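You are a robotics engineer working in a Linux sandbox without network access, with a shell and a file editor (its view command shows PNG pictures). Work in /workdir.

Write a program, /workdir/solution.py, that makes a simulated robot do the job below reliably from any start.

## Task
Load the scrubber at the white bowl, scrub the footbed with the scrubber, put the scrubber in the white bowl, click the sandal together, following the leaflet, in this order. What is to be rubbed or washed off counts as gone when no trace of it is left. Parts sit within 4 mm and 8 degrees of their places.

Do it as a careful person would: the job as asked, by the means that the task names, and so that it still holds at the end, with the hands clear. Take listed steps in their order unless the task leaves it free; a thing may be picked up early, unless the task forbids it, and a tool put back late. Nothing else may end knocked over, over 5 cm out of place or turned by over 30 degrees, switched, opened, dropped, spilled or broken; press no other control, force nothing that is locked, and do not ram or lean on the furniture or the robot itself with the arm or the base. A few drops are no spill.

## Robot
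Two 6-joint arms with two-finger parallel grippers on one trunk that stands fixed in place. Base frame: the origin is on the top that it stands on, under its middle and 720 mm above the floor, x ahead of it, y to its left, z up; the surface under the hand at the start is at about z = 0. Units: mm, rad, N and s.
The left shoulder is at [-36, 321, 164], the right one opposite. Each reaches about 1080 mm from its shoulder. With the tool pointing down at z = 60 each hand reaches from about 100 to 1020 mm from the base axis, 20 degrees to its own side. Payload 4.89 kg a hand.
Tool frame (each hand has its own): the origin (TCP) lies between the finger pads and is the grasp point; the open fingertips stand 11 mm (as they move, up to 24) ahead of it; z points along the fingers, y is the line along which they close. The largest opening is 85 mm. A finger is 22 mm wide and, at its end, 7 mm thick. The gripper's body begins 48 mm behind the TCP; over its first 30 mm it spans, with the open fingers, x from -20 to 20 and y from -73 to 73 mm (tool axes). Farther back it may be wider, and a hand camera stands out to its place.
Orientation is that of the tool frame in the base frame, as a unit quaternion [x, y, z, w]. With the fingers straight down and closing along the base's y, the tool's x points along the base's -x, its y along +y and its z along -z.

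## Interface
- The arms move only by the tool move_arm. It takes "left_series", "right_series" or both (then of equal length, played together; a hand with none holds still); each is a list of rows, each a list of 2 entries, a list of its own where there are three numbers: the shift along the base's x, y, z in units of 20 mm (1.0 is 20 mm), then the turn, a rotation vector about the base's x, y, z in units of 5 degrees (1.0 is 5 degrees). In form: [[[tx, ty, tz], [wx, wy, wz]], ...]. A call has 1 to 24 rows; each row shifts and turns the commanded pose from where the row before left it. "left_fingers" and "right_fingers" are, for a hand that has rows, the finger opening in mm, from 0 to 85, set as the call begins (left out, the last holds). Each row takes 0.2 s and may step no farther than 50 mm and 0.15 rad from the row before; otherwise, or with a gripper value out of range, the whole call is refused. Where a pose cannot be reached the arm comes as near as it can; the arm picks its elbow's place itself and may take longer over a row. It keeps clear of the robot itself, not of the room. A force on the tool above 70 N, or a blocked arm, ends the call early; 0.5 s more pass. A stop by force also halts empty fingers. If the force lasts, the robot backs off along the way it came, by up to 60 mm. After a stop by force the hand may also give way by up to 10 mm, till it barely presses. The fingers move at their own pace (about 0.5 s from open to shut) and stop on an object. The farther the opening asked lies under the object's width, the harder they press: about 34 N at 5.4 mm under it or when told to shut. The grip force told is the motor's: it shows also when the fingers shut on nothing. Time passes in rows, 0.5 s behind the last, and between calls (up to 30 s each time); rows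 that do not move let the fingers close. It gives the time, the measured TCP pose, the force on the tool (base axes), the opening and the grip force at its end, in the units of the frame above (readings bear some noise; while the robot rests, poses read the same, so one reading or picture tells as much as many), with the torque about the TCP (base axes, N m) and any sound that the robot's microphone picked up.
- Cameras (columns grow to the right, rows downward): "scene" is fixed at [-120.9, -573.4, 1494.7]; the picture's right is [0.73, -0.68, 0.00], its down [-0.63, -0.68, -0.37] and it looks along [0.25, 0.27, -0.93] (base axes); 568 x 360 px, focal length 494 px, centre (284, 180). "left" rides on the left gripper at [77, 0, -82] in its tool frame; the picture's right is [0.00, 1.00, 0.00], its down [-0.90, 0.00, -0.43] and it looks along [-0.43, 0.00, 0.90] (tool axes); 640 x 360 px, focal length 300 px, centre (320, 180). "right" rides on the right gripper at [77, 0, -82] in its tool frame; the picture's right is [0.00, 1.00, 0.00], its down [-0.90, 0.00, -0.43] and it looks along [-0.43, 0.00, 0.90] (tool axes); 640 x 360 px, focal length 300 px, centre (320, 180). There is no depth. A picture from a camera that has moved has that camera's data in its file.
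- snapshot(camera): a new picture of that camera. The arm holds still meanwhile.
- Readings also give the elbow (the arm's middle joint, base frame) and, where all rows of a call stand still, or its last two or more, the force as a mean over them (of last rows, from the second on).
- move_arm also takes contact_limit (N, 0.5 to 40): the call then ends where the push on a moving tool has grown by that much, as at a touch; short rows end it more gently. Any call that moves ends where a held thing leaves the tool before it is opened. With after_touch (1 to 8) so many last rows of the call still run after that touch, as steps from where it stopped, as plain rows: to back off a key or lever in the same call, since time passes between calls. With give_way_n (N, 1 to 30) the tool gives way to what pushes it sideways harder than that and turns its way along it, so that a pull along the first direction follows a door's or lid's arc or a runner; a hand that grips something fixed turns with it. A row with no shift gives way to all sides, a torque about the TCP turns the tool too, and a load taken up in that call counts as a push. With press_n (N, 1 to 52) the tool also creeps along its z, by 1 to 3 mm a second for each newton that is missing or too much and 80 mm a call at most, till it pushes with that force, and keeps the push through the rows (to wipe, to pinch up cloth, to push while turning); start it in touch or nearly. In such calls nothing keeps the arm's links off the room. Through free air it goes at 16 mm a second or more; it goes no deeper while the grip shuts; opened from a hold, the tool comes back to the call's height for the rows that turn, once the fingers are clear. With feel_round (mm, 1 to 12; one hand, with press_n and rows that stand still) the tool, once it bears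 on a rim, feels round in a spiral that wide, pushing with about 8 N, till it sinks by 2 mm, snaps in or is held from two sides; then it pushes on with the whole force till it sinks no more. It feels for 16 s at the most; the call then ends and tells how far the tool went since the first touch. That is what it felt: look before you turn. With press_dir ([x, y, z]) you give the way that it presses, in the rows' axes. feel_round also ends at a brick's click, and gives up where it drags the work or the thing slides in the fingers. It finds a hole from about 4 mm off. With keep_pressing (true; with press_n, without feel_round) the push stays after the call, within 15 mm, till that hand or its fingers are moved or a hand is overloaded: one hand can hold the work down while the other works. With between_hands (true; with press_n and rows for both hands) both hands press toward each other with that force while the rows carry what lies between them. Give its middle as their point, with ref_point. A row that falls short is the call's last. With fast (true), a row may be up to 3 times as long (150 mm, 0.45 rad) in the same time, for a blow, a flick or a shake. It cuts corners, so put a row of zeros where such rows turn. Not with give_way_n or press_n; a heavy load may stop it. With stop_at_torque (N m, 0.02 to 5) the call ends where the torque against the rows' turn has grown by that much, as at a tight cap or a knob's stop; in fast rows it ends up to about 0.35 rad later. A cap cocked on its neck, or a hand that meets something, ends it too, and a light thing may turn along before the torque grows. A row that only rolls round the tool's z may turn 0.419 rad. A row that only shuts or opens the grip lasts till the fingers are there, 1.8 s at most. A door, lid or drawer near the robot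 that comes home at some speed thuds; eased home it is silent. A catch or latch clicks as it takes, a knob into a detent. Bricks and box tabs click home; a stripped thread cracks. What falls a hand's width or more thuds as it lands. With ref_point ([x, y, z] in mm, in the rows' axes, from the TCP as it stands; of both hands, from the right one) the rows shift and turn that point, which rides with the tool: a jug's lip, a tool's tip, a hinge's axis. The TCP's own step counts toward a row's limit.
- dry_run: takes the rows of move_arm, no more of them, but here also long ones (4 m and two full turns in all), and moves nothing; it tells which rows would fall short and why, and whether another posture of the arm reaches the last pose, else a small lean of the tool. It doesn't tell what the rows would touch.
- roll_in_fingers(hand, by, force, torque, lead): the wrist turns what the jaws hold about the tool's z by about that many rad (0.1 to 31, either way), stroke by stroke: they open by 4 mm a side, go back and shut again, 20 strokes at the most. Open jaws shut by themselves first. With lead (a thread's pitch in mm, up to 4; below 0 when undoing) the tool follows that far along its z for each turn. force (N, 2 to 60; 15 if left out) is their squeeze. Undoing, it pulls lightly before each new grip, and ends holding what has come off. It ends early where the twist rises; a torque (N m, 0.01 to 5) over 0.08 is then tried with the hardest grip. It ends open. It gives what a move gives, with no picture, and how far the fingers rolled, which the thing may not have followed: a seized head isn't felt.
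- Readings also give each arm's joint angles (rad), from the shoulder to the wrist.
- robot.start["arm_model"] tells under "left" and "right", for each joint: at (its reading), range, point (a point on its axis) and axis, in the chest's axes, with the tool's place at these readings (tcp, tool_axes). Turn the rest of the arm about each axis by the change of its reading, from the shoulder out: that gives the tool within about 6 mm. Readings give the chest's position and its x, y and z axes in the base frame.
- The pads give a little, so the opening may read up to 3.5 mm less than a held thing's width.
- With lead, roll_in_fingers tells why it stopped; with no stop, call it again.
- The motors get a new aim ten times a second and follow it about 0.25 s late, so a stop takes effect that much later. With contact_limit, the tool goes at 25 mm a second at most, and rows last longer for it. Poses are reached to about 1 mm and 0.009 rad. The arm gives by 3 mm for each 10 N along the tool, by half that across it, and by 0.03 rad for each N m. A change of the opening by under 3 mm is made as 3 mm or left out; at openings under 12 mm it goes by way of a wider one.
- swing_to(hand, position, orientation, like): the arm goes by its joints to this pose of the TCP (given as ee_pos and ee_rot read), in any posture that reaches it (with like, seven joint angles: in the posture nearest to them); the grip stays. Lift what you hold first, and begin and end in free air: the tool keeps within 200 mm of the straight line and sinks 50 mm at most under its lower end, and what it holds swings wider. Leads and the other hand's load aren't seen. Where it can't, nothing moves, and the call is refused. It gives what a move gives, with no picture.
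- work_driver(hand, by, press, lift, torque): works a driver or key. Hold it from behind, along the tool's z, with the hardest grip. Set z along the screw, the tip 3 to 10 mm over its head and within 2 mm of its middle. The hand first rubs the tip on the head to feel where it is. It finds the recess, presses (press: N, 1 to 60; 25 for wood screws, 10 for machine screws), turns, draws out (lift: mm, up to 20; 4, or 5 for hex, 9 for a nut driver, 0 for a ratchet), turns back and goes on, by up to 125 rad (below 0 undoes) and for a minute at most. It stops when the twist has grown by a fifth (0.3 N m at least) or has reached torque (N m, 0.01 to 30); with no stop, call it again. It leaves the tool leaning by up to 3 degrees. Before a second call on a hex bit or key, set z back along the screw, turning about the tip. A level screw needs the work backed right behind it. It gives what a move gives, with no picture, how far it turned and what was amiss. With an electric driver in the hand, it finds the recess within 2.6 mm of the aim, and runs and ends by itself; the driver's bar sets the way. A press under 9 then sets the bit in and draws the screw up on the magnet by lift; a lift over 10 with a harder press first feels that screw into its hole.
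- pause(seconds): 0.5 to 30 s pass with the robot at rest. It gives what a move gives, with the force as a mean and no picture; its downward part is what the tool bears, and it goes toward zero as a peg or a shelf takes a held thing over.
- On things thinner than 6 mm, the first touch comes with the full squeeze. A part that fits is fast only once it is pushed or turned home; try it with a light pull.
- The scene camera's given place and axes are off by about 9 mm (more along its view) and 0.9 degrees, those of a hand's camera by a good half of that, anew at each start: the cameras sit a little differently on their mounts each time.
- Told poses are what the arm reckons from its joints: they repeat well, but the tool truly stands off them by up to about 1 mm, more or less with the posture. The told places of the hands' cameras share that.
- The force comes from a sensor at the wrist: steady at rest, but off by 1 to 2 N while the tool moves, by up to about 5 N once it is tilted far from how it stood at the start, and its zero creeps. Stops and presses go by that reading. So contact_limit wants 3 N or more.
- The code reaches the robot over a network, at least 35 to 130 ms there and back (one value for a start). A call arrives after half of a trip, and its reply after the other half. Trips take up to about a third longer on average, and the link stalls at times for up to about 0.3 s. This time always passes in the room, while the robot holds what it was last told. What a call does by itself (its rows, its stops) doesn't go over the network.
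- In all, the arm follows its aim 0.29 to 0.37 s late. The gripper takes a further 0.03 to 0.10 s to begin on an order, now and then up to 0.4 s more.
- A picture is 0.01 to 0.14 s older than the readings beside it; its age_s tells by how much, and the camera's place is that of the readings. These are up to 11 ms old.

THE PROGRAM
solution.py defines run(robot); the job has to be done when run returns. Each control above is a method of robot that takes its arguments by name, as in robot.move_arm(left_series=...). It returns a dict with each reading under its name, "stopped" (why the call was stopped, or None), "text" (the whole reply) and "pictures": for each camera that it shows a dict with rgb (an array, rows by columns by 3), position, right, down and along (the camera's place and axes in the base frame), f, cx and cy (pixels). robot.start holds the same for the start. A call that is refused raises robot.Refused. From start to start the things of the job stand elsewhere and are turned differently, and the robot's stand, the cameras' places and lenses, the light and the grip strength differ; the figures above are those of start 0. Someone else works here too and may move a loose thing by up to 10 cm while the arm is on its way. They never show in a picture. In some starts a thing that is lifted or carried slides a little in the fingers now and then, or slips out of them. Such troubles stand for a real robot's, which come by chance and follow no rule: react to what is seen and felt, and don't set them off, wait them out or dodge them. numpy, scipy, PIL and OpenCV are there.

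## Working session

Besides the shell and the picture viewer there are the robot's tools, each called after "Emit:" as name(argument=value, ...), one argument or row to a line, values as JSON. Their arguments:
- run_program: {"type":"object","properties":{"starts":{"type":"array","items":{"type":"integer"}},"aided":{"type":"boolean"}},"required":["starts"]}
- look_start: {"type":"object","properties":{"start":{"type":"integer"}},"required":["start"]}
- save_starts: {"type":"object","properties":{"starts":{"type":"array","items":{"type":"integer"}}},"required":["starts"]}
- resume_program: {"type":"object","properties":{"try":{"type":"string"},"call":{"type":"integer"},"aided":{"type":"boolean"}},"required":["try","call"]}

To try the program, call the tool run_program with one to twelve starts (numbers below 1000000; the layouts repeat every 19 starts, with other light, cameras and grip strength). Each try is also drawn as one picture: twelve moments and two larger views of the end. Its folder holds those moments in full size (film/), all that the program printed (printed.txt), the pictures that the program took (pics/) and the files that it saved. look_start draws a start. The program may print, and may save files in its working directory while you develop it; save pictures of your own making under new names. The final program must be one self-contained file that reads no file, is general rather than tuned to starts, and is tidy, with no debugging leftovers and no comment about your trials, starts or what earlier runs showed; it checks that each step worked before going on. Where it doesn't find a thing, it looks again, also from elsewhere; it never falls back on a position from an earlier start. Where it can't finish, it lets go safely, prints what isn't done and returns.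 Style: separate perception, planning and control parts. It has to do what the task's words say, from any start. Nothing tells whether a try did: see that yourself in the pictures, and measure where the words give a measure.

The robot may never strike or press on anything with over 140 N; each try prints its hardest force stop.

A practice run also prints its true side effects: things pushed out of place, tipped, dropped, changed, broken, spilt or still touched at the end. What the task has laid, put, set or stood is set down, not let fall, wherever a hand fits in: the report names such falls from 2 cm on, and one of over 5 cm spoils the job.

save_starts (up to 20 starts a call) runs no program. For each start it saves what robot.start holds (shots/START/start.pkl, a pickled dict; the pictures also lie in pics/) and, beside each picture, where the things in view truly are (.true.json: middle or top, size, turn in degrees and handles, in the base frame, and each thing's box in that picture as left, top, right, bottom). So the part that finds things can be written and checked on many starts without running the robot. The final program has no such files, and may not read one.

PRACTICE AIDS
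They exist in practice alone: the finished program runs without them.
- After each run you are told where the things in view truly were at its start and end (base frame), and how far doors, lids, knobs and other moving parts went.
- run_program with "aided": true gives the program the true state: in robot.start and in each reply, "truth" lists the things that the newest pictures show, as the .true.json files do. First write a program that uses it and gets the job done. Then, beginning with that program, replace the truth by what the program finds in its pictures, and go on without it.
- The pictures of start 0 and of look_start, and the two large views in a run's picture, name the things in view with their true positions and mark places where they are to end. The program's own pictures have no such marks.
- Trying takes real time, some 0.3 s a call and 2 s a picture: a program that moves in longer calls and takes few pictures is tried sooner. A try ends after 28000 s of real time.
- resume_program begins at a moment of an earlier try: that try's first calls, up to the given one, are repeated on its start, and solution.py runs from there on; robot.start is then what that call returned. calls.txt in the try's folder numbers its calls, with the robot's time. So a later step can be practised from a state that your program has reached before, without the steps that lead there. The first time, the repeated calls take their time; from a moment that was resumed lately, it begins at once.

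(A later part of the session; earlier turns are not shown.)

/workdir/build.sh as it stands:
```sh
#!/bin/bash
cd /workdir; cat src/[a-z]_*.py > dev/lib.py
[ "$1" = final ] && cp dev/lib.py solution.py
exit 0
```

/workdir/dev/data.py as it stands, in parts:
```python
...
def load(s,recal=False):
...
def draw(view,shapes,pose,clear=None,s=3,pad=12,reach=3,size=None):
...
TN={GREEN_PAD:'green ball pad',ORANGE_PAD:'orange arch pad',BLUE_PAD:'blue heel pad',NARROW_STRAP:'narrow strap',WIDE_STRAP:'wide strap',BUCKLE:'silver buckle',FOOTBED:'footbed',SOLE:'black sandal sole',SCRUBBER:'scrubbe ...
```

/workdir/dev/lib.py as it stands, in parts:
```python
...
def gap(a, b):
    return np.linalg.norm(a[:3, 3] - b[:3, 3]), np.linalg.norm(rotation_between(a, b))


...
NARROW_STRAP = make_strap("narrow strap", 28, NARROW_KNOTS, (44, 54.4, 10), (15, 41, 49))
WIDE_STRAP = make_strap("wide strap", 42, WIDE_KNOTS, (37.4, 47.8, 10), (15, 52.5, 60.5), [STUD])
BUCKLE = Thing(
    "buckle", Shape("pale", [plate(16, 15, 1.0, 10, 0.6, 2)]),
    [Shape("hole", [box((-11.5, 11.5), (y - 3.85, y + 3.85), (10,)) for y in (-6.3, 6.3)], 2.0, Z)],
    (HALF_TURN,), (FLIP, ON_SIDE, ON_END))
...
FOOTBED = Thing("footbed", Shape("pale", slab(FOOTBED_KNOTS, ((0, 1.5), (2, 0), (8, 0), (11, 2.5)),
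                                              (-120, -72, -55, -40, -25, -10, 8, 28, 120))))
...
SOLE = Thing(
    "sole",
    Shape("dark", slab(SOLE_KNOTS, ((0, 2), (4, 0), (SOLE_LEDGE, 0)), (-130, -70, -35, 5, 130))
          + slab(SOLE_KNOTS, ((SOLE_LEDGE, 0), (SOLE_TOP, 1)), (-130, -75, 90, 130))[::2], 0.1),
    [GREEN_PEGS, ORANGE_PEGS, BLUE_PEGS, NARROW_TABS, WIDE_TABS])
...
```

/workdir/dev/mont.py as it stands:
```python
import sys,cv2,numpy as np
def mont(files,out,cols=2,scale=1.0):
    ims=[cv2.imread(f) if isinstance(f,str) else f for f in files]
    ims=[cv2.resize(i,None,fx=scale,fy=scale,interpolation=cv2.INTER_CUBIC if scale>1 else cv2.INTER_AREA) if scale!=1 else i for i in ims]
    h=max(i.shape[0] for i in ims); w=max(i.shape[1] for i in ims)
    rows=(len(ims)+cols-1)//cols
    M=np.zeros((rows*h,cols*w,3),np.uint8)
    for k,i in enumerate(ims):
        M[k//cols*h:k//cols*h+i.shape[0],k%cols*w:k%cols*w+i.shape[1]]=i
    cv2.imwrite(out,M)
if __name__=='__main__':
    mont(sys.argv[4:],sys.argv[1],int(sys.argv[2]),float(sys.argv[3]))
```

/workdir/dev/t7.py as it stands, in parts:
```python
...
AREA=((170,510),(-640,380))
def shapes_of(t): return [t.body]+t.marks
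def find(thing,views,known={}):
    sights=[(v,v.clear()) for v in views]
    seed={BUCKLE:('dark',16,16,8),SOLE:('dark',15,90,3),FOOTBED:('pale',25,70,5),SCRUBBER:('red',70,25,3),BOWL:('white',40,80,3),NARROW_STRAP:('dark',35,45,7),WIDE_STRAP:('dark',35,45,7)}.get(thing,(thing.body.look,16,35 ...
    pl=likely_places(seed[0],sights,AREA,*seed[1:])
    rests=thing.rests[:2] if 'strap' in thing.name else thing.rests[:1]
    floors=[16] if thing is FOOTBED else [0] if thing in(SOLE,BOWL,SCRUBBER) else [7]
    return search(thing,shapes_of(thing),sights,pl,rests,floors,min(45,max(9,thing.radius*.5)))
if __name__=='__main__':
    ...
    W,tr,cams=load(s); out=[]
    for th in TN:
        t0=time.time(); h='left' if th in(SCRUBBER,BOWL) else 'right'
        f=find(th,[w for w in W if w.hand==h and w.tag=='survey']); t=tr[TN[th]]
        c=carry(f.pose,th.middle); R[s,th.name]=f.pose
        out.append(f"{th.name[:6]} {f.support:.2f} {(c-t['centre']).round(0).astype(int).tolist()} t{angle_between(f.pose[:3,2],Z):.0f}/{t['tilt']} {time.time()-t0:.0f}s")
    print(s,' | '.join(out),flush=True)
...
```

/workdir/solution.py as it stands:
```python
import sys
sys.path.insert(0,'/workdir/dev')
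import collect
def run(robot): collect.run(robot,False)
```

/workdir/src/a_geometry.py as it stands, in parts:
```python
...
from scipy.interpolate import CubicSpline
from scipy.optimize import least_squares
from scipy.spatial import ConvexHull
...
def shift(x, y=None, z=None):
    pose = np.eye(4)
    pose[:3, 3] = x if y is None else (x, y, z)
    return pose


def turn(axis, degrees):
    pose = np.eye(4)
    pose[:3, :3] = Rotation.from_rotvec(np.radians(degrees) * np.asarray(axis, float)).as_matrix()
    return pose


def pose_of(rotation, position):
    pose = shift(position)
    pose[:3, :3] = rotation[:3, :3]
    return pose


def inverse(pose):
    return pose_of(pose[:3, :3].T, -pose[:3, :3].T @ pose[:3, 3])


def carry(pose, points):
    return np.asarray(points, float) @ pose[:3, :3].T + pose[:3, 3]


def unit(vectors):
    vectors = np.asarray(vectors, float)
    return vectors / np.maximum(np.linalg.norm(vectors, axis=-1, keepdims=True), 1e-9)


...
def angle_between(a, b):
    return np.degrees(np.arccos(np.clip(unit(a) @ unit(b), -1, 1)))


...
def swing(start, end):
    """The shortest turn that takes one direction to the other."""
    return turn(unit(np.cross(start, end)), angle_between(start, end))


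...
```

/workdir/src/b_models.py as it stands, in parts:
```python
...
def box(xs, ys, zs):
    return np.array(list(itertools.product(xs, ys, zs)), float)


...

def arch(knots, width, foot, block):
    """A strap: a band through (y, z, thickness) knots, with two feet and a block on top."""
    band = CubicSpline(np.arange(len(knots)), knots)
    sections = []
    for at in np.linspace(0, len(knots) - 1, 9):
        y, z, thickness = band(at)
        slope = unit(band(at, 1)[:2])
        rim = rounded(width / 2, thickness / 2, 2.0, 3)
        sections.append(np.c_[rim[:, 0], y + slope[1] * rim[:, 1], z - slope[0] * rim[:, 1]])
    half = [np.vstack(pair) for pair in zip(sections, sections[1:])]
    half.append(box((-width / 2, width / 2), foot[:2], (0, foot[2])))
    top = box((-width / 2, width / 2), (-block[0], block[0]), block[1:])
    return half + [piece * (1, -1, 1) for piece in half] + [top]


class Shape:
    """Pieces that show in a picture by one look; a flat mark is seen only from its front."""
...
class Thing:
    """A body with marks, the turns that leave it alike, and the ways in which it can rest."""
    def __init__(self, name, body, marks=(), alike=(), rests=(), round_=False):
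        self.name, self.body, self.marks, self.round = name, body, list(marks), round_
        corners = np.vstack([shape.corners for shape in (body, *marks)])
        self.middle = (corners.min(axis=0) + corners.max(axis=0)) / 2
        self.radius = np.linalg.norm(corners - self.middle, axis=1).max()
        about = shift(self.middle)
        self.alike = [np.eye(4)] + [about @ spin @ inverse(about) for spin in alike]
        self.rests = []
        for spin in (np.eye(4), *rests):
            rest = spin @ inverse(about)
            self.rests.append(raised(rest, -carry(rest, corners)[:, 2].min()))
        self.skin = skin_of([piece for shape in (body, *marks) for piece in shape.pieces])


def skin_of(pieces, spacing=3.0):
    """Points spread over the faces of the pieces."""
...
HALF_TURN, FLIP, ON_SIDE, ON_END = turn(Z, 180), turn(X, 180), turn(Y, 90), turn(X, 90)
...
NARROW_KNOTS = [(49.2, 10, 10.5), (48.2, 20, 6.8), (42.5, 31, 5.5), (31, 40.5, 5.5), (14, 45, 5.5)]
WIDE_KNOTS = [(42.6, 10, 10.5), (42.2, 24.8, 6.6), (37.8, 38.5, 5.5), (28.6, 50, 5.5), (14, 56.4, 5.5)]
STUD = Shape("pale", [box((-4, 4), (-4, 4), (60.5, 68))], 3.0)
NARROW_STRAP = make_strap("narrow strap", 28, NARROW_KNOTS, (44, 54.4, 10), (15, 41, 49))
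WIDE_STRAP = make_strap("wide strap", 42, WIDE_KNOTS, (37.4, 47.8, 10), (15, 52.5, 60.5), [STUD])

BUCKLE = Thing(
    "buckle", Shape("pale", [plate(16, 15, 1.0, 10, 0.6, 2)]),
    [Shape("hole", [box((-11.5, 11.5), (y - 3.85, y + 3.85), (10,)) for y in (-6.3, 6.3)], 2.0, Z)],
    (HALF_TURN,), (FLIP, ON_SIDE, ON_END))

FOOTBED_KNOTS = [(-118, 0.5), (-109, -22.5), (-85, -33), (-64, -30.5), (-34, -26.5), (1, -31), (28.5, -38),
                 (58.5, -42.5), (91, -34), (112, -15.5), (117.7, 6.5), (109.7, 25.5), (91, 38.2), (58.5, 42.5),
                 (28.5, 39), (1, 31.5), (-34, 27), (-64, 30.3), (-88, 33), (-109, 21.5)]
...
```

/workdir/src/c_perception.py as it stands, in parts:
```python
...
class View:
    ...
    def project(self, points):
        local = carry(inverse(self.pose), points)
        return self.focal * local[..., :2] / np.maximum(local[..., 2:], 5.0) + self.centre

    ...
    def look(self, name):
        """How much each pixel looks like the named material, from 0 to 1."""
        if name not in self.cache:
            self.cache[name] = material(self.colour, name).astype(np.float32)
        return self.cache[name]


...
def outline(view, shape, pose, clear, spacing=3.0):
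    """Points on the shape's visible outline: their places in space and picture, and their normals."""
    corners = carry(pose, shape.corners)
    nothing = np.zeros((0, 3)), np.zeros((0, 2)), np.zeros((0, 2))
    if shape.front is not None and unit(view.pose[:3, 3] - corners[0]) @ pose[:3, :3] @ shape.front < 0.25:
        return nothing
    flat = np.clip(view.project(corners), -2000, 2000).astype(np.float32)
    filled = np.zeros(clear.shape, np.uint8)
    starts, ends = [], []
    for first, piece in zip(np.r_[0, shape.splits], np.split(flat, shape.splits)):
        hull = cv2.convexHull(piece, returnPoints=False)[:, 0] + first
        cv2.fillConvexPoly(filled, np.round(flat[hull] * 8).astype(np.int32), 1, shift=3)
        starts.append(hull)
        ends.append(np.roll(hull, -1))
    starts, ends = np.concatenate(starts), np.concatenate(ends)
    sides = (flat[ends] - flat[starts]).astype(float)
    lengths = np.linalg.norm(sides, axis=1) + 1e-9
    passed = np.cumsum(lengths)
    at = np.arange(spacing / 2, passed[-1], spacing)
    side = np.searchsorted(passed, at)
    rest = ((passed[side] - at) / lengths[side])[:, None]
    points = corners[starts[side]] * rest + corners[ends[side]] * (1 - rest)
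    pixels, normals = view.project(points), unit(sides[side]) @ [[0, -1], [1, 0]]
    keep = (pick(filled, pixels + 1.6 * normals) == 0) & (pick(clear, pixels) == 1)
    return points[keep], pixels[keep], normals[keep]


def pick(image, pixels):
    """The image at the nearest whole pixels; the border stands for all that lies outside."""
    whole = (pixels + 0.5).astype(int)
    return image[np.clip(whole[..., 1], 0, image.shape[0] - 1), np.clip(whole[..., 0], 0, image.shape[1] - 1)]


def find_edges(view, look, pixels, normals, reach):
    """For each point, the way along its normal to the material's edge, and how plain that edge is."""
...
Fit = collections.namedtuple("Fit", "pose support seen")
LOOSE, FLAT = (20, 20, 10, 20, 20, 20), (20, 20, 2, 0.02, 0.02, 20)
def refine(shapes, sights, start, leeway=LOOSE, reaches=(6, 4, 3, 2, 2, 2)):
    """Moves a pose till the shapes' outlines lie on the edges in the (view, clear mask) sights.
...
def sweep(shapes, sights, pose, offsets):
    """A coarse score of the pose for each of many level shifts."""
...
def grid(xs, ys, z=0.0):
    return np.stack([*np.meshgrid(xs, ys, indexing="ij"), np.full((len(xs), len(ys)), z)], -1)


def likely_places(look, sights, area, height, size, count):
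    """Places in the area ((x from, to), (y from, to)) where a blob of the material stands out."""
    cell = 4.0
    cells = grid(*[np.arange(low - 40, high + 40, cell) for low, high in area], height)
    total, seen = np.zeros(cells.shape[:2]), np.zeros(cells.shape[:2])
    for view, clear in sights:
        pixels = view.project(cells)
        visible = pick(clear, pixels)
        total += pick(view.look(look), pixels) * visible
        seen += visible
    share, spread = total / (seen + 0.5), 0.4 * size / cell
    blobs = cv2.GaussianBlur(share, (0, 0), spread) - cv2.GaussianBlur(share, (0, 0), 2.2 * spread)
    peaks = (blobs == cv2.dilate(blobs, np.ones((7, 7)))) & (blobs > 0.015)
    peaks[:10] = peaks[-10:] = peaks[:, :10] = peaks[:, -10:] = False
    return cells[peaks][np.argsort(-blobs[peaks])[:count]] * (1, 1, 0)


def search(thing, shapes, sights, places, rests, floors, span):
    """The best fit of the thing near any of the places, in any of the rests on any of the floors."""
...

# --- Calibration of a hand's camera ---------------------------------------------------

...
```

```bash
cd /workdir; python - <<'E'
s=open('src/c_perception.py').read()
a=s.index('def likely_places('); b=s.index('# --- Calibration')
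s=s[:a]+'''def likely_poses(thing, shapes, sights, area, rests, floor):
    """Rough poses at which the shapes, seen from above, stand out in the area ((x from, to), (y from, to))."""
    cell, found = 3.0, []
    half = int(thing.radius / cell) + 7
    cells = grid(*[np.arange(low - half * cell, high + half * cell, cell) for low, high in area])
    for rest in rests:
        shown = [shape for shape in shapes if shape.weight and (shape.front is None or rest[2, :3] @ shape.front > 0.5)]
        shares = []
        for shape in shown:
            total, seen = np.zeros(cells.shape[:2]), np.zeros(cells.shape[:2])
            level = cells + (floor + carry(rest, shape.corners)[:, 2].mean()) * Z
            for view, clear in sights:
                pixels = view.project(level)
                total += pick(view.look(shape.look), pixels) * pick(clear, pixels)
                seen += pick(clear, pixels)
            shares.append((total / (seen + 0.3)).astype(np.float32))
        upright = rest[2, 2] > 0.5
        whole = 1 if upright and thing.round else 180 if upright and len(thing.alike) > 1 else 360
        yaws = np.arange(0, whole, min(15, 500 // thing.radius))
        scores = np.array([sum(cv2.filter2D(share, -1, stencil(shape, turn(Z, yaw) @ rest, half, cell))
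                               for shape, share in zip(shown, shares)) / len(shown) for yaw in yaws])
        peaks = scores == maximum_filter(scores, (3, 5, 5), mode=("wrap", "nearest", "nearest"))
        peaks[:, :half] = peaks[:, -half:] = peaks[:, :, :half] = peaks[:, :, -half:] = False
        places = np.argwhere(peaks & (scores > 0.04))
        for k, i, j in places[np.argsort(-scores[tuple(places.T)])[:int(10 + thing.radius / 2)]]:
            found.append(shift(cells[i, j] + floor * Z) @ turn(Z, yaws[k]) @ rest)
    return found


def stencil(shape, pose, half, cell):
    """A filter that weighs the shape's footprint against the band around it."""
    inside = np.zeros((2 * half + 1,) * 2, np.uint8)
    for piece in shape.pieces:
        corners = carry(pose, piece)[:, 1::-1] / cell + half
        cv2.fillConvexPoly(inside, cv2.convexHull(np.round(corners * 8).astype(np.int32)), 1, shift=3)
    band = cv2.dilate(inside, cv2.getStructuringElement(cv2.MORPH_ELLIPSE, (11, 11))) - inside
    return (inside / inside.sum() - band / band.sum()).astype(np.float32)


def best_sights(sights, thing, pose, count):
    """The sights that show most of the thing."""
    points = carry(pose, thing.skin[::max(1, len(thing.skin) // 60)])
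    shares = [pick(clear, view.project(points)).mean() for view, clear in sights]
    return [sights[k] for k in np.argsort(shares)[::-1][:count] if shares[k] > 0.15]


def best_fit(thing, shapes, sights, guesses, leeway=LOOSE):
    """Sorts rough poses by a quick score, refines the better ones and returns the best fit."""
    steps = np.arange(-7.5, 7.6, 2.5)
    offsets, scored = grid(steps, steps).reshape(-1, 3), []
    for pose in guesses:
        near = best_sights(sights, thing, pose, 6)
        scores = sweep(shapes, near[:4], pose, offsets)
        scored.append((scores.max(), shift(offsets[scores.argmax()]) @ pose, near))
    scored.sort(key=lambda entry: -entry[0])
    fits = [refine(shapes, near, pose, leeway, (8, 6, 4, 4, 3, 2, 2)) for _, pose, near in scored[:5]]
    return max(fits, key=lambda fit: fit.support * fit.seen / (fit.seen + 20), default=Fit(np.eye(4), 0.0, 0))


'''+s[b:]
open('src/c_perception.py','w').write(s)
s=open('src/a_geometry.py').read()
s=s.replace('from scipy.optimize','from scipy.ndimage import maximum_filter\nfrom scipy.optimize')
open('src/a_geometry.py','w').write(s)
s=open('dev/t7.py').read()
a=s.index("    seed={"); b=s.index("    rests=")
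s=s[:a]+s[b:]
s=s.replace("return search(thing,shapes_of(thing),sights,pl,rests,floors,min(45,max(9,thing.radius*.5)))","return best_fit(thing,shapes_of(thing),sights,likely_poses(thing,shapes_of(thing),sights,AREA,rests,floors[0]))")
s=s.replace("""out.append(f"{th.name[:6]} {f.support:.2f} {(c-t['centre']).round(0).astype(int).tolist()} t{angle_between(f.pose[:3,2],Z):.0f}/{t['tilt']} {time.time()-t0:.0f}s")""","""e=np.linalg.norm(c-t['centre']); out.append(f"{th.name[:4]} {f.support:.2f}"+(f" !{e:.0f}" if e>2.5 else '')+(f" {time.time()-t0:.0f}s" if time.time()-t0>4 else ''))""")
open('dev/t7.py','w').write(s)
E
./build.sh; cd dev; (python t7.py 0 1 2 3 4 > /tmp/a.txt &  python t7.py 5 6 7 8 9 > /tmp/b.txt; wait); cat /tmp/a.txt /tmp/b.txt
cat > t8.py <<'E'
from data import *
ims=[]
for s,th,ks in ((7,WIDE_STRAP,(7,8,9)),(4,NARROW_STRAP,(7,8,3)),(5,BUCKLE,(1,3,10)),(0,FOOTBED,(0,1,4)),(0,SOLE,(5,6,9))):
    W,tr,cams=load(s); P=pickle.load(open(f'poses_{s}.pkl','rb'))
    ims+=[draw(W[k],[th.body]+th.marks,P[th.name],size=(520,300)) for k in ks]
mont(ims,'../v/a.png',3)
E
python t8.py
```

```text
0 gree 0.99 | oran 0.96 | blue 0.95 | narr 0.82 | wide 0.22 !12 | buck 0.65 | foot 0.78 | sole 0.75 5s | scru 0.67 | whit 0.63 !3
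1 gree 0.98 | oran 0.98 | blue 0.99 | narr 0.81 | wide 0.31 !332 | buck 0.68 | foot 0.83 | sole 0.77 5s | scru 0.68 | whit 0.65 !4
2 gree 0.94 | oran 0.98 | blue 0.96 | narr 0.79 | wide 0.23 !362 | buck 0.71 | foot 0.79 | sole 0.67 5s | scru 0.70 | whit 0.59 !3
3 gree 0.97 | oran 1.00 | blue 0.93 | narr 0.86 | wide 0.73 | buck 0.70 | foot 0.74 | sole 0.72 5s | scru 0.69 | whit 0.72 !3
4 gree 0.99 | oran 0.91 | blue 0.94 | narr 0.85 | wide 0.75 | buck 0.70 | foot 0.72 | sole 0.75 5s | scru 0.71 | whit 0.68 !7
5 gree 0.94 | oran 0.92 | blue 0.99 | narr 0.84 | wide 0.70 | buck 0.66 | foot 0.81 | sole 0.66 5s | scru 0.68 | whit 0.61
6 gree 0.97 | oran 0.96 | blue 0.98 | narr 0.85 | wide 0.32 !297 | buck 0.71 | foot 0.75 | sole 0.74 5s | scru 0.73 | whit 0.63 !3
7 gree 0.96 | oran 0.85 | blue 0.93 | narr 0.77 | wide 0.38 !297 | buck 0.62 | foot 0.82 | sole 0.71 5s | scru 0.65 | whit 0.67
8 gree 0.96 | oran 0.97 | blue 0.94 | narr 0.88 | wide 0.73 | buck 0.75 | foot 0.67 | sole 0.65 5s | scru 0.73 | whit 0.76 !6
9 gree 0.99 | oran 0.91 | blue 0.98 | narr 0.85 | wide 0.73 | buck 0.71 | foot 0.72 | sole 0.63 5s | scru 0.72 | whit 0.74 !3
```

View /workdir/v/a.png

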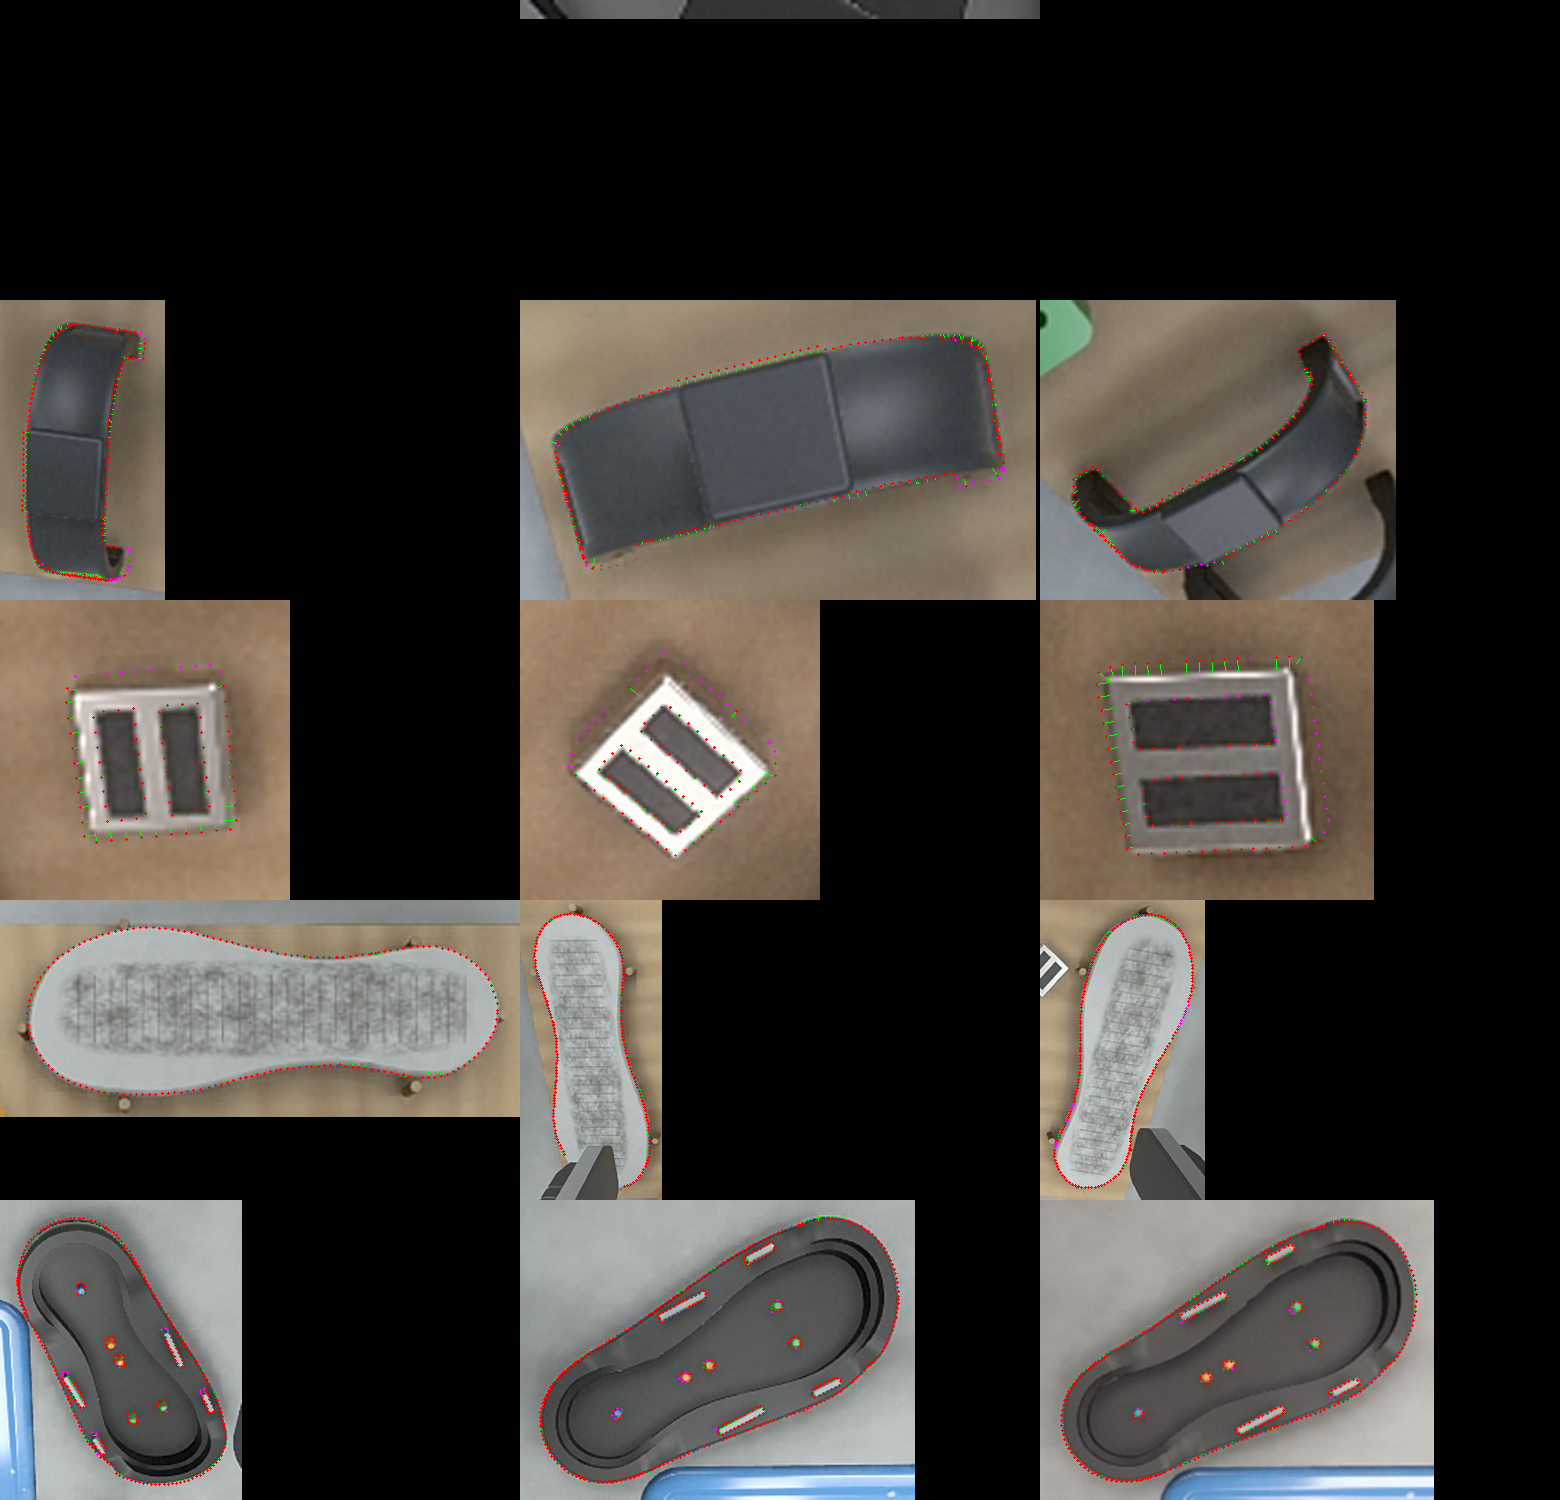

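```bash
cd /workdir; python - <<'E'
s=open('src/c_perception.py').read()
s=s.replace('''        scores = np.array([sum(cv2.filter2D(share, -1, stencil(shape, turn(Z, yaw) @ rest, half, cell))
                               for shape, share in zip(shown, shares)) / len(shown) for yaw in yaws])
''','''        scores = np.array([np.average([cv2.filter2D(share, -1, stencil(shape, turn(Z, yaw) @ rest, half, cell))
                                       for shape, share in zip(shown, shares)], axis=0, weights=sizes)
                           for yaw in yaws])
''').replace('''        shares = []
        for shape in shown:''','''        shares, sizes = [], [(stencil(shape, rest, half, cell) > 0).sum() ** 0.75 for shape in shown]
        for shape in shown:''')
open('src/c_perception.py','w').write(s)
s=open('src/b_models.py').read()
a=s.index('BUCKLE = Thing('); b=s.index('FOOTBED_KNOTS')
s=s[:a]+'''BUCKLE = Thing(
    "buckle", Shape("pale", [box((-16, 16), (-15, 15), (0, 10))], 0.0),
    [Shape("pale", [box((-15.8, 15.8), (-14.8, 14.8), (10,))], 0.5, Z),
     Shape("hole", [box((-11.5, 11.5), (y - 3.85, y + 3.85), (10,)) for y in (-6.3, 6.3)], 2.0, Z)],
    (HALF_TURN,), (FLIP, ON_SIDE, ON_END))

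'''+s[b:]
s=s.replace("for piece in shape.pieces])\n\n\ndef skin_of","for piece in shape.pieces\n                             if shape.front is None])\n\n\ndef skin_of")
open('src/b_models.py','w').write(s)
s=open('dev/t7.py').read()
s=s.replace("sights=[(v,v.clear()) for v in views]","sights=[(v,v.clear(known)) for v in views]").replace("known={}","known=()")
s=s.replace("for th in TN:","for th in sorted(TN,key=lambda t:t is not SOLE):").replace("w.tag=='survey']);","w.tag=='survey'],[(SOLE,R[s,'sole'])] if 'strap' in th.name else ());")
open('dev/t7.py','w').write(s)
E
./build.sh; cd dev; (python t7.py 0 1 2 3 4 > /tmp/a.txt &  python t7.py 5 6 7 8 9 > /tmp/b.txt; wait); cat /tmp/a.txt /tmp/b.txt
cat > learn.py <<'E'
from data import *
from scipy.spatial import cKDTree
def learn(make,p0,sig,inst,iters=5,verbose=True):
    """inst: list of [sights,pose,leeway]; make(p)->shapes"""
    p=np.array(p0,float); sig=np.array(sig,float)
    for it in range(iters):
        shapes=make(p); per=[make(p+0.2*e) for e in np.eye(len(p))]
        H=np.diag(1/sig**2)*20; g=-(p-p0)/sig**2*20; allm=[]; sup=[]
        for I in inst:
            sights,pose,lee=I; f=refine(shapes,sights,pose,lee,(3,2,2)); I[1]=pose=f.pose; sup.append(f.support)
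            A=[];B=[];m=[];w=[]
            for view,clear in sights:
                for k,sh in enumerate(shapes):
                    P,px,n=outline(view,sh,pose,clear)
                    if len(P)==0 or sh.weight==0: continue
                    o,pl=find_edges(view,sh.look,px,n,3)
                    d=carry(inverse(view.pose),P)[:,2:]; pull=(np.c_[n*view.focal,-(n*(px-view.centre)).sum(1)]/d)@view.pose[:3,:3].T
                    A.append(np.c_[pull,np.radians(np.cross(P-pose[:3,3],pull))]); J=[]
                    def sd(shp):
                        _,q,nn=outline(view,shp,pose,np.ones_like(clear),0.7)
                        dd,j=cKDTree(np.c_[q,2*nn]).query(np.c_[px,2*n]); return np.where(dd<1.5,((q[j]-px)*nn[j]).sum(1),0)
                    for s2 in per: J.append(np.zeros(len(px)) if np.array_equal(s2[k].corners,sh.corners) else np.clip(sd(s2[k])/0.2,-4,4))
                    B.append(np.array(J).T); m.append(o); w.append(pl/(1+(o/0.8)**2)); allm+=list(abs(o[pl>.5]))
            A=np.vstack(A);B=np.vstack(B);m=np.concatenate(m);w=np.concatenate(w)
            Haa=A.T*w@A+np.diag(1/np.array(lee,float)**2); Hab=A.T*w@B; S=np.linalg.solve(Haa,Hab)
            H+=B.T*w@B-Hab.T@S; g+=B.T*w@m-S.T@(A.T*w@m)
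        p=p+np.linalg.solve(H,g)
        if verbose and it in(0,iters-1): print(it,'med',np.median(allm).round(3),'sup',np.mean(sup).round(2),p.round(2).tolist(),flush=True)
    print(' z',[round(I[1][2,3],1) for I in inst])
    return p
def instances(th,starts,hands=('right',),n=6):
    out=[]
    for s in starts:
        W,tr,cams=load(s); P=pickle.load(open(f'poses_{s}.pkl','rb')); pose=P[th.name]; t=tr[TN[th]]
        if np.linalg.norm(carry(pose,th.middle)-t['centre'])>8: continue
        S=[(w,w.clear()) for w in W if w.hand in hands]
        S=sorted(best_sights(S,th,pose,20),key=lambda a:np.linalg.norm(a[0].pose[:3,3]-pose[:3,3])+1000*(pick(a[1],a[0].project(carry(pose,th.skin))).mean()<.7))[:n]
        lee=LOOSE
        if t['tilt']==0: pose=pose_of(swing(pose[:3,2],Z)@pose,pose[:3,3]); lee=(20,20,10,.002,.002,20)
        out.append([S,pose,lee])
    return out
if __name__=='__main__':
    w=sys.argv[1]
    if w in('narrow','wide'):
        th=NARROW_STRAP if w=='narrow' else WIDE_STRAP
        kn=np.array(NARROW_KNOTS if w=='narrow' else WIDE_KNOTS,float)
        p0=np.r_[kn.ravel(),th.width,th.foot_y-5.2,th.foot_y+5.2,10,15,th.top-8,th.top]
        sig=np.r_[np.tile([2,2,2],5),1,1,1,1,1,1,.03]; sig[1]=.3; sig[12]=.1
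        mk=lambda p:[Shape('dark',arch(p[:15].reshape(5,3),p[15],p[16:19],p[19:22]))]
        learn(mk,p0,sig,instances(th,range(10)),4)
E
(python learn.py narrow > /tmp/a.txt & python learn.py wide > /tmp/b.txt; wait); cat /tmp/a.txt /tmp/b.txt
```

```text
0 sole 0.75 6s | gree 0.99 | oran 0.96 | blue 0.95 | narr 0.82 | wide 0.55 | buck 0.80 | foot 0.78 | scru 0.67 | whit 0.63 !3
1 sole 0.77 5s | gree 0.98 | oran 0.98 | blue 0.99 | narr 0.81 | wide 0.56 | buck 0.83 | foot 0.83 | scru 0.68 | whit 0.65 !4
2 sole 0.67 6s | gree 0.94 | oran 0.98 | blue 0.96 | narr 0.79 | wide 0.52 | buck 0.84 | foot 0.79 | scru 0.70 | whit 0.59 !3
3 sole 0.72 5s | gree 0.97 | oran 1.00 | blue 0.93 | narr 0.86 | wide 0.72 | buck 0.87 | foot 0.74 | scru 0.69 | whit 0.72 !3
4 sole 0.75 5s | gree 0.99 | oran 0.91 | blue 0.94 | narr 0.85 | wide 0.75 | buck 0.81 | foot 0.72 | scru 0.71 | whit 0.68 !7
5 sole 0.66 6s | gree 0.94 | oran 0.92 | blue 0.99 | narr 0.84 | wide 0.70 | buck 0.78 | foot 0.81 | scru 0.67 | whit 0.61
6 sole 0.74 5s | gree 0.97 | oran 0.96 | blue 0.98 | narr 0.85 | wide 0.48 | buck 0.85 | foot 0.75 | scru 0.73 | whit 0.63 !3
7 sole 0.71 6s | gree 0.96 | oran 0.85 | blue 0.93 | narr 0.77 | wide 0.58 | buck 0.78 | foot 0.82 | scru 0.65 | whit 0.67
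8 sole 0.65 5s | gree 0.96 | oran 0.97 | blue 0.94 | narr 0.88 | wide 0.74 | buck 0.87 | foot 0.67 | scru 0.73 | whit 0.76 !6
9 sole 0.63 5s | gree 0.99 | oran 0.92 | blue 0.98 | narr 0.85 | wide 0.73 | buck 0.84 | foot 0.72 | scru 0.72 | whit 0.74 !3
0 med 0.517 sup 0.79 [49.28, 9.95, 10.58, 48.3, 19.94, 6.94, 42.53, 31.08, 5.58, 30.95, 40.32, 5.81, 13.99, 44.75, 5.52, 28.14, 43.9, 54.39, 10.14, 14.42, 41.6, 48.99]
3 med 0.434 sup 0.82 [49.37, 9.96, 10.61, 48.48, 19.79, 7.11, 42.74, 31.29, 5.73, 30.93, 40.16, 6.33, 13.99, 44.33, 5.55, 28.37, 43.83, 54.3, 10.42, 13.95, 42.21, 48.99]
 z [np.float64(8.1), np.float64(8.5), np.float64(8.4), np.float64(8.3), np.float64(8.6), np.float64(8.2), np.float64(8.1), np.float64(8.1), np.float64(8.9), np.float64(8.1)]
0 med 0.5 sup 0.69 [42.6, 10.03, 10.62, 42.07, 24.67, 6.62, 37.7, 38.33, 5.48, 28.61, 49.8, 5.61, 13.99, 56.42, 5.54, 42.17, 37.36, 47.73, 10.15, 14.8, 53.0, 60.5]
3 med 0.433 sup 0.72 [42.56, 10.02, 10.73, 41.95, 24.48, 6.61, 37.59, 38.17, 5.41, 28.57, 49.57, 5.73, 14.0, 56.42, 5.73, 42.44, 37.31, 47.52, 10.35, 14.79, 53.7, 60.5]
 z [np.float64(31.4), np.float64(31.0), np.float64(31.1), np.float64(9.2), np.float64(9.0), np.float64(9.1), np.float64(25.1), np.float64(29.9), np.float64(9.5), np.float64(9.0)]
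```

```bash
cd /workdir/dev; cat > t8.py <<'E'
from data import *
ims=[]
for s,th,ks in ((7,WIDE_STRAP,(7,8,9)),(4,WIDE_STRAP,(7,8,9,10,11,12)),(5,NARROW_STRAP,(7,8,9,10,11,12))):
    W,tr,cams=load(s); P=pickle.load(open(f'poses_{s}.pkl','rb'))
    for k in [k for k in ks if W[k].tag==th.name][:2]:
        f=refine([th.body]+th.marks,[(W[k],W[k].clear())],P[th.name]); print(f.support,(f.pose[:3,3]-P[th.name][:3,3]).round(1),gap(f.pose,P[th.name])[1].round(1))
        ims+=[draw(W[k],[th.body]+th.marks,f.pose,size=(800,480),pad=5)]
mont(ims,'../v/a.png',2)
E
python t8.py
```

```text
0.6272305654486713 [0.1 0.1 1.1] 1.4
0.6536066257501417 [-0.2  0.5 -0.1] 2.8
0.7984949074058662 [-1.  -2.4 -3.4] 2.7
0.8567996964128872 [-0.5  1.6 -1.2] 1.3
0.9208229737296769 [-0.6 -0.7 -0.3] 3.4
0.9073338261806367 [-0.3  1.2  0.1] 2.2
```

View /workdir/v/a.png

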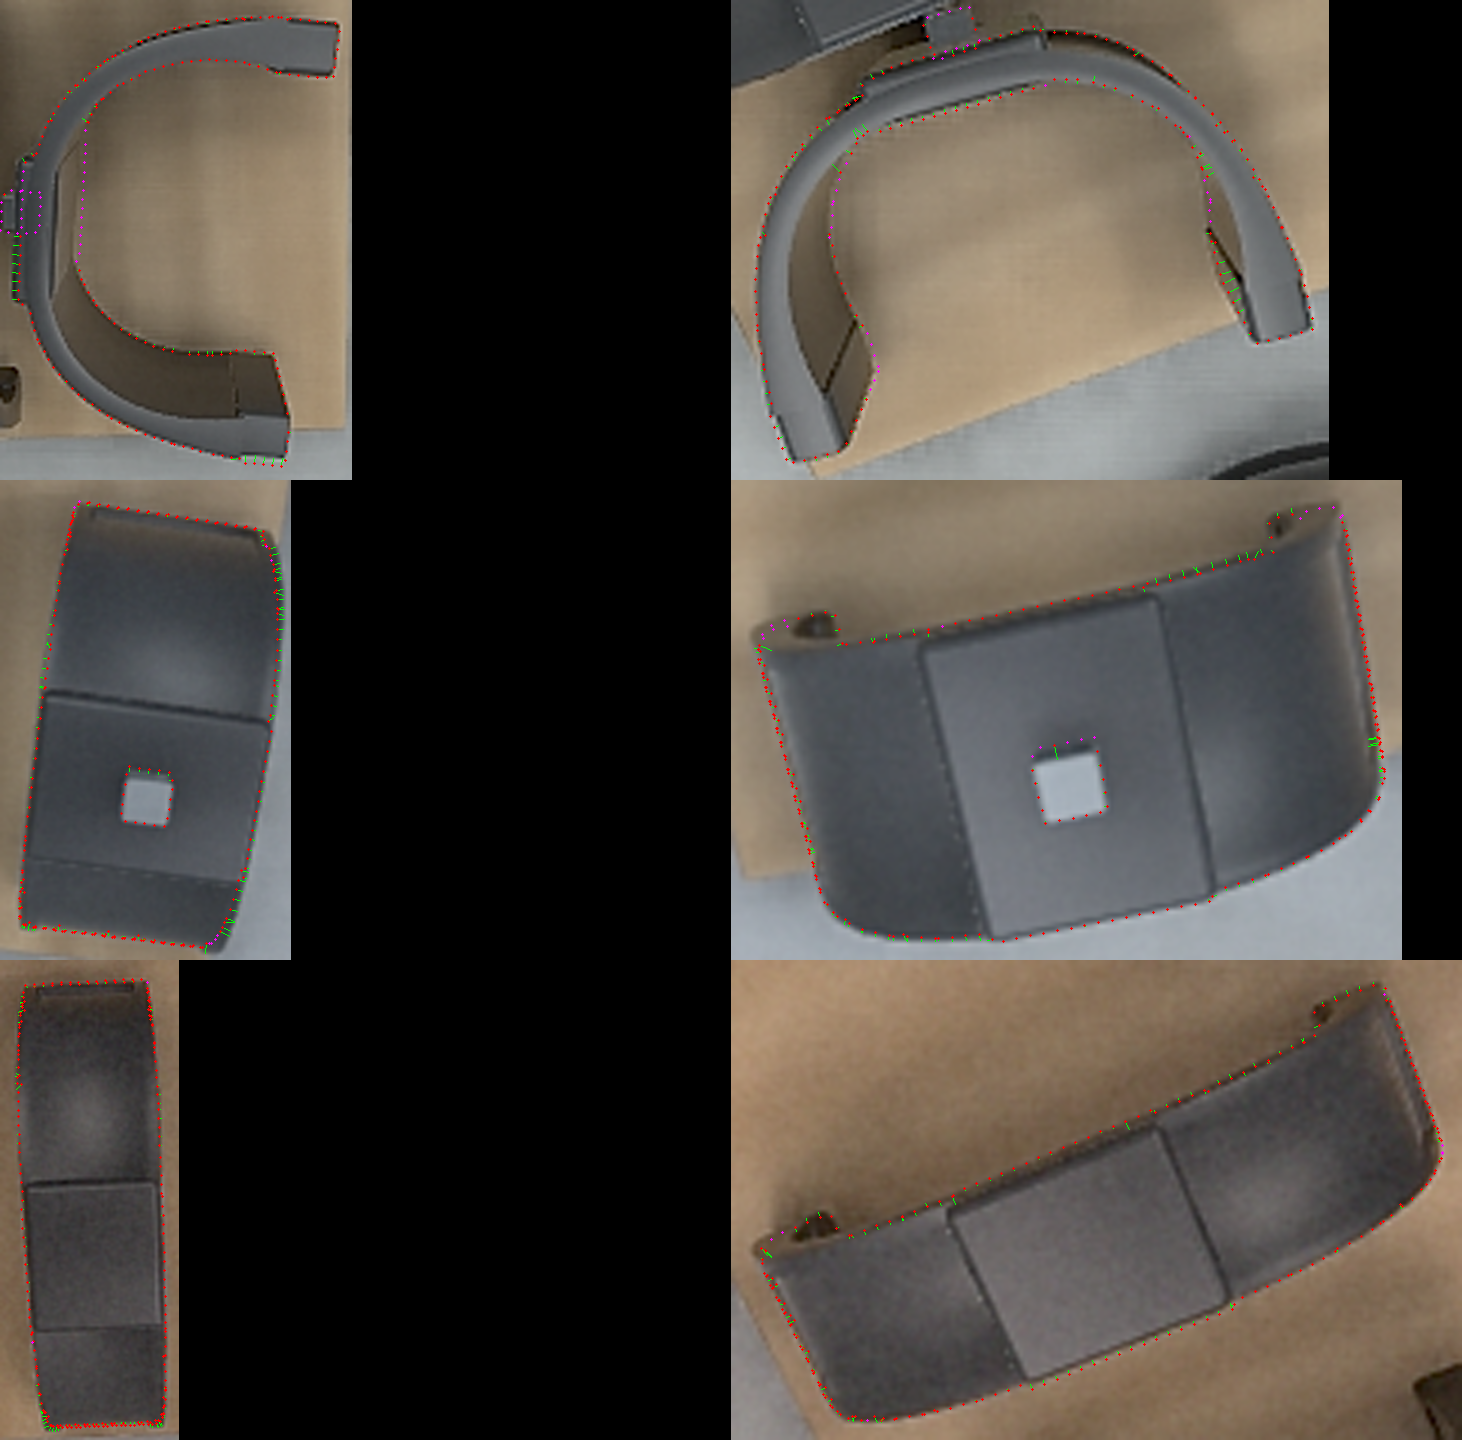

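```bash
cd /workdir; python - <<'E'
s=open('src/c_perception.py').read()
a=s.index('    flat = np.clip(view.project(corners)'); b=s.index('def pick(')
s=s[:a]+'''    flat = view.project(corners)
    hulls = [cv2.convexHull(piece, returnPoints=False)[:, 0] + first
             for first, piece in zip(np.r_[0, shape.splits], np.split(flat.astype(np.float32), shape.splits))]
    starts, ends = np.concatenate(hulls), np.concatenate([np.roll(hull, -1) for hull in hulls])
    sides = flat[ends] - flat[starts]
    lengths, outward = np.linalg.norm(sides, axis=1) + 1e-9, unit(sides) @ [[0, -1], [1, 0]]
    passed = np.cumsum(lengths)
    at = np.arange(spacing / 2, passed[-1], max(spacing, passed[-1] / 1500))
    side = np.searchsorted(passed, at)
    rest = ((passed[side] - at) / lengths[side])[:, None]
    points = corners[starts[side]] * rest + corners[ends[side]] * (1 - rest)
    pixels, normals = view.project(points), outward[side]
    beyond = (pixels + 0.1 * normals) @ outward.T - (flat[starts] * outward).sum(axis=1)
    beyond = np.maximum.reduceat(beyond, np.cumsum([0] + [len(hull) for hull in hulls[:-1]]), axis=1)
    keep = (beyond.min(axis=1) > 0) & (pick(clear, pixels) == 1)
    return points[keep], pixels[keep], normals[keep]


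'''+s[b:]
s=s.replace('''    corners = carry(pose, shape.corners)
    nothing = np.zeros((0, 3)), np.zeros((0, 2)), np.zeros((0, 2))
''','''    corners = carry(pose, shape.corners)
''').replace("        return nothing\n","        return np.zeros((0, 3)), np.zeros((0, 2)), np.zeros((0, 2))\n")
open('src/c_perception.py','w').write(s)
s=open('src/b_models.py').read()
s=s.replace('STUD = Shape("pale", [box((-4, 4), (-4, 4), (60.5, 68))], 3.0)','STUD = Shape("pale", [box((-4, 4), (-4, 4), (68,))], 3.0, Z)').replace("(15, 52.5, 60.5)","(15, 54, 62)")
s=s.replace('''def arch(knots, width, foot, block):''','''def arch(knots, width, foot, block, radius=2.0):''').replace("thickness / 2, 2.0, 3)","thickness / 2, radius, 3)")
open('src/b_models.py','w').write(s)
s=open('dev/learn.py').read()
s=s.replace("H=np.diag(1/sig**2)*20; g=-(p-p0)/sig**2*20","H=np.diag(1/sig**2)*10; g=-(p-p0)/sig**2*10")
s=s.replace("p0=np.r_[kn.ravel(),th.width,th.foot_y-5.2,th.foot_y+5.2,10,15,th.top-8,th.top]","p0=np.r_[kn.ravel(),th.width,th.foot_y-5.2,th.foot_y+5.2,10,15,th.top-8,th.top,2,68,4]")
s=s.replace("1,1,1,1,1,1,.03]","1,1,1,1,1,1,.1 if w=='narrow' else 2,.5,.1,1]").replace("p[19:22]))]","p[19:22],p[22]))]+([Shape('pale',[box((-p[24],p[24]),(-p[24],p[24]),(p[23],))],1,Z)] if w=='wide' else [])").replace("range(10)),4)","range(10)),7)").replace("round(I[1][2,3],1)","round(float(I[1][2,3]),1)")
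open('dev/learn.py','w').write(s)
E
./build.sh; cd dev; export OMP_NUM_THREADS=1; (python learn.py narrow > /tmp/a.txt & python learn.py wide > /tmp/b.txt; wait); cat /tmp/a.txt /tmp/b.txt
```

```text
0 med 0.488 sup 0.81 [49.57, 10.02, 10.5, 48.23, 19.53, 7.04, 42.56, 31.25, 5.33, 31.22, 40.14, 5.93, 14.0, 44.5, 5.36, 27.82, 43.99, 54.05, 10.57, 15.14, 41.83, 48.93, 0.92, 68.0, 4.0]
6 med 0.272 sup 0.88 [49.53, 10.06, 10.47, 48.73, 19.06, 6.88, 42.91, 31.69, 5.06, 32.21, 40.42, 5.54, 14.0, 45.03, 5.27, 27.8, 44.08, 53.37, 9.81, 15.07, 42.76, 48.94, 0.4, 68.0, 4.0]
 z [7.1, 7.9, 7.5, 7.2, 7.6, 7.3, 7.1, 7.1, 7.7, 7.1]
0 med 0.453 sup 0.74 [42.72, 10.05, 10.97, 41.95, 24.44, 6.62, 37.67, 38.29, 5.32, 28.91, 49.62, 5.49, 14.01, 56.69, 5.65, 41.83, 37.37, 47.59, 10.62, 15.23, 54.08, 61.89, 1.08, 68.0, 3.9]
6 med 0.306 sup 0.79 [42.42, 10.11, 10.92, 41.67, 25.04, 6.34, 37.33, 38.56, 5.08, 29.17, 49.36, 5.15, 14.0, 56.85, 5.45, 41.63, 37.36, 47.26, 10.62, 15.34, 54.1, 61.8, 0.21, 68.0, 3.88]
 z [30.7, 30.2, 30.2, 8.4, 8.9, 8.9, 24.8, 29.5, 9.0, 8.5]
```

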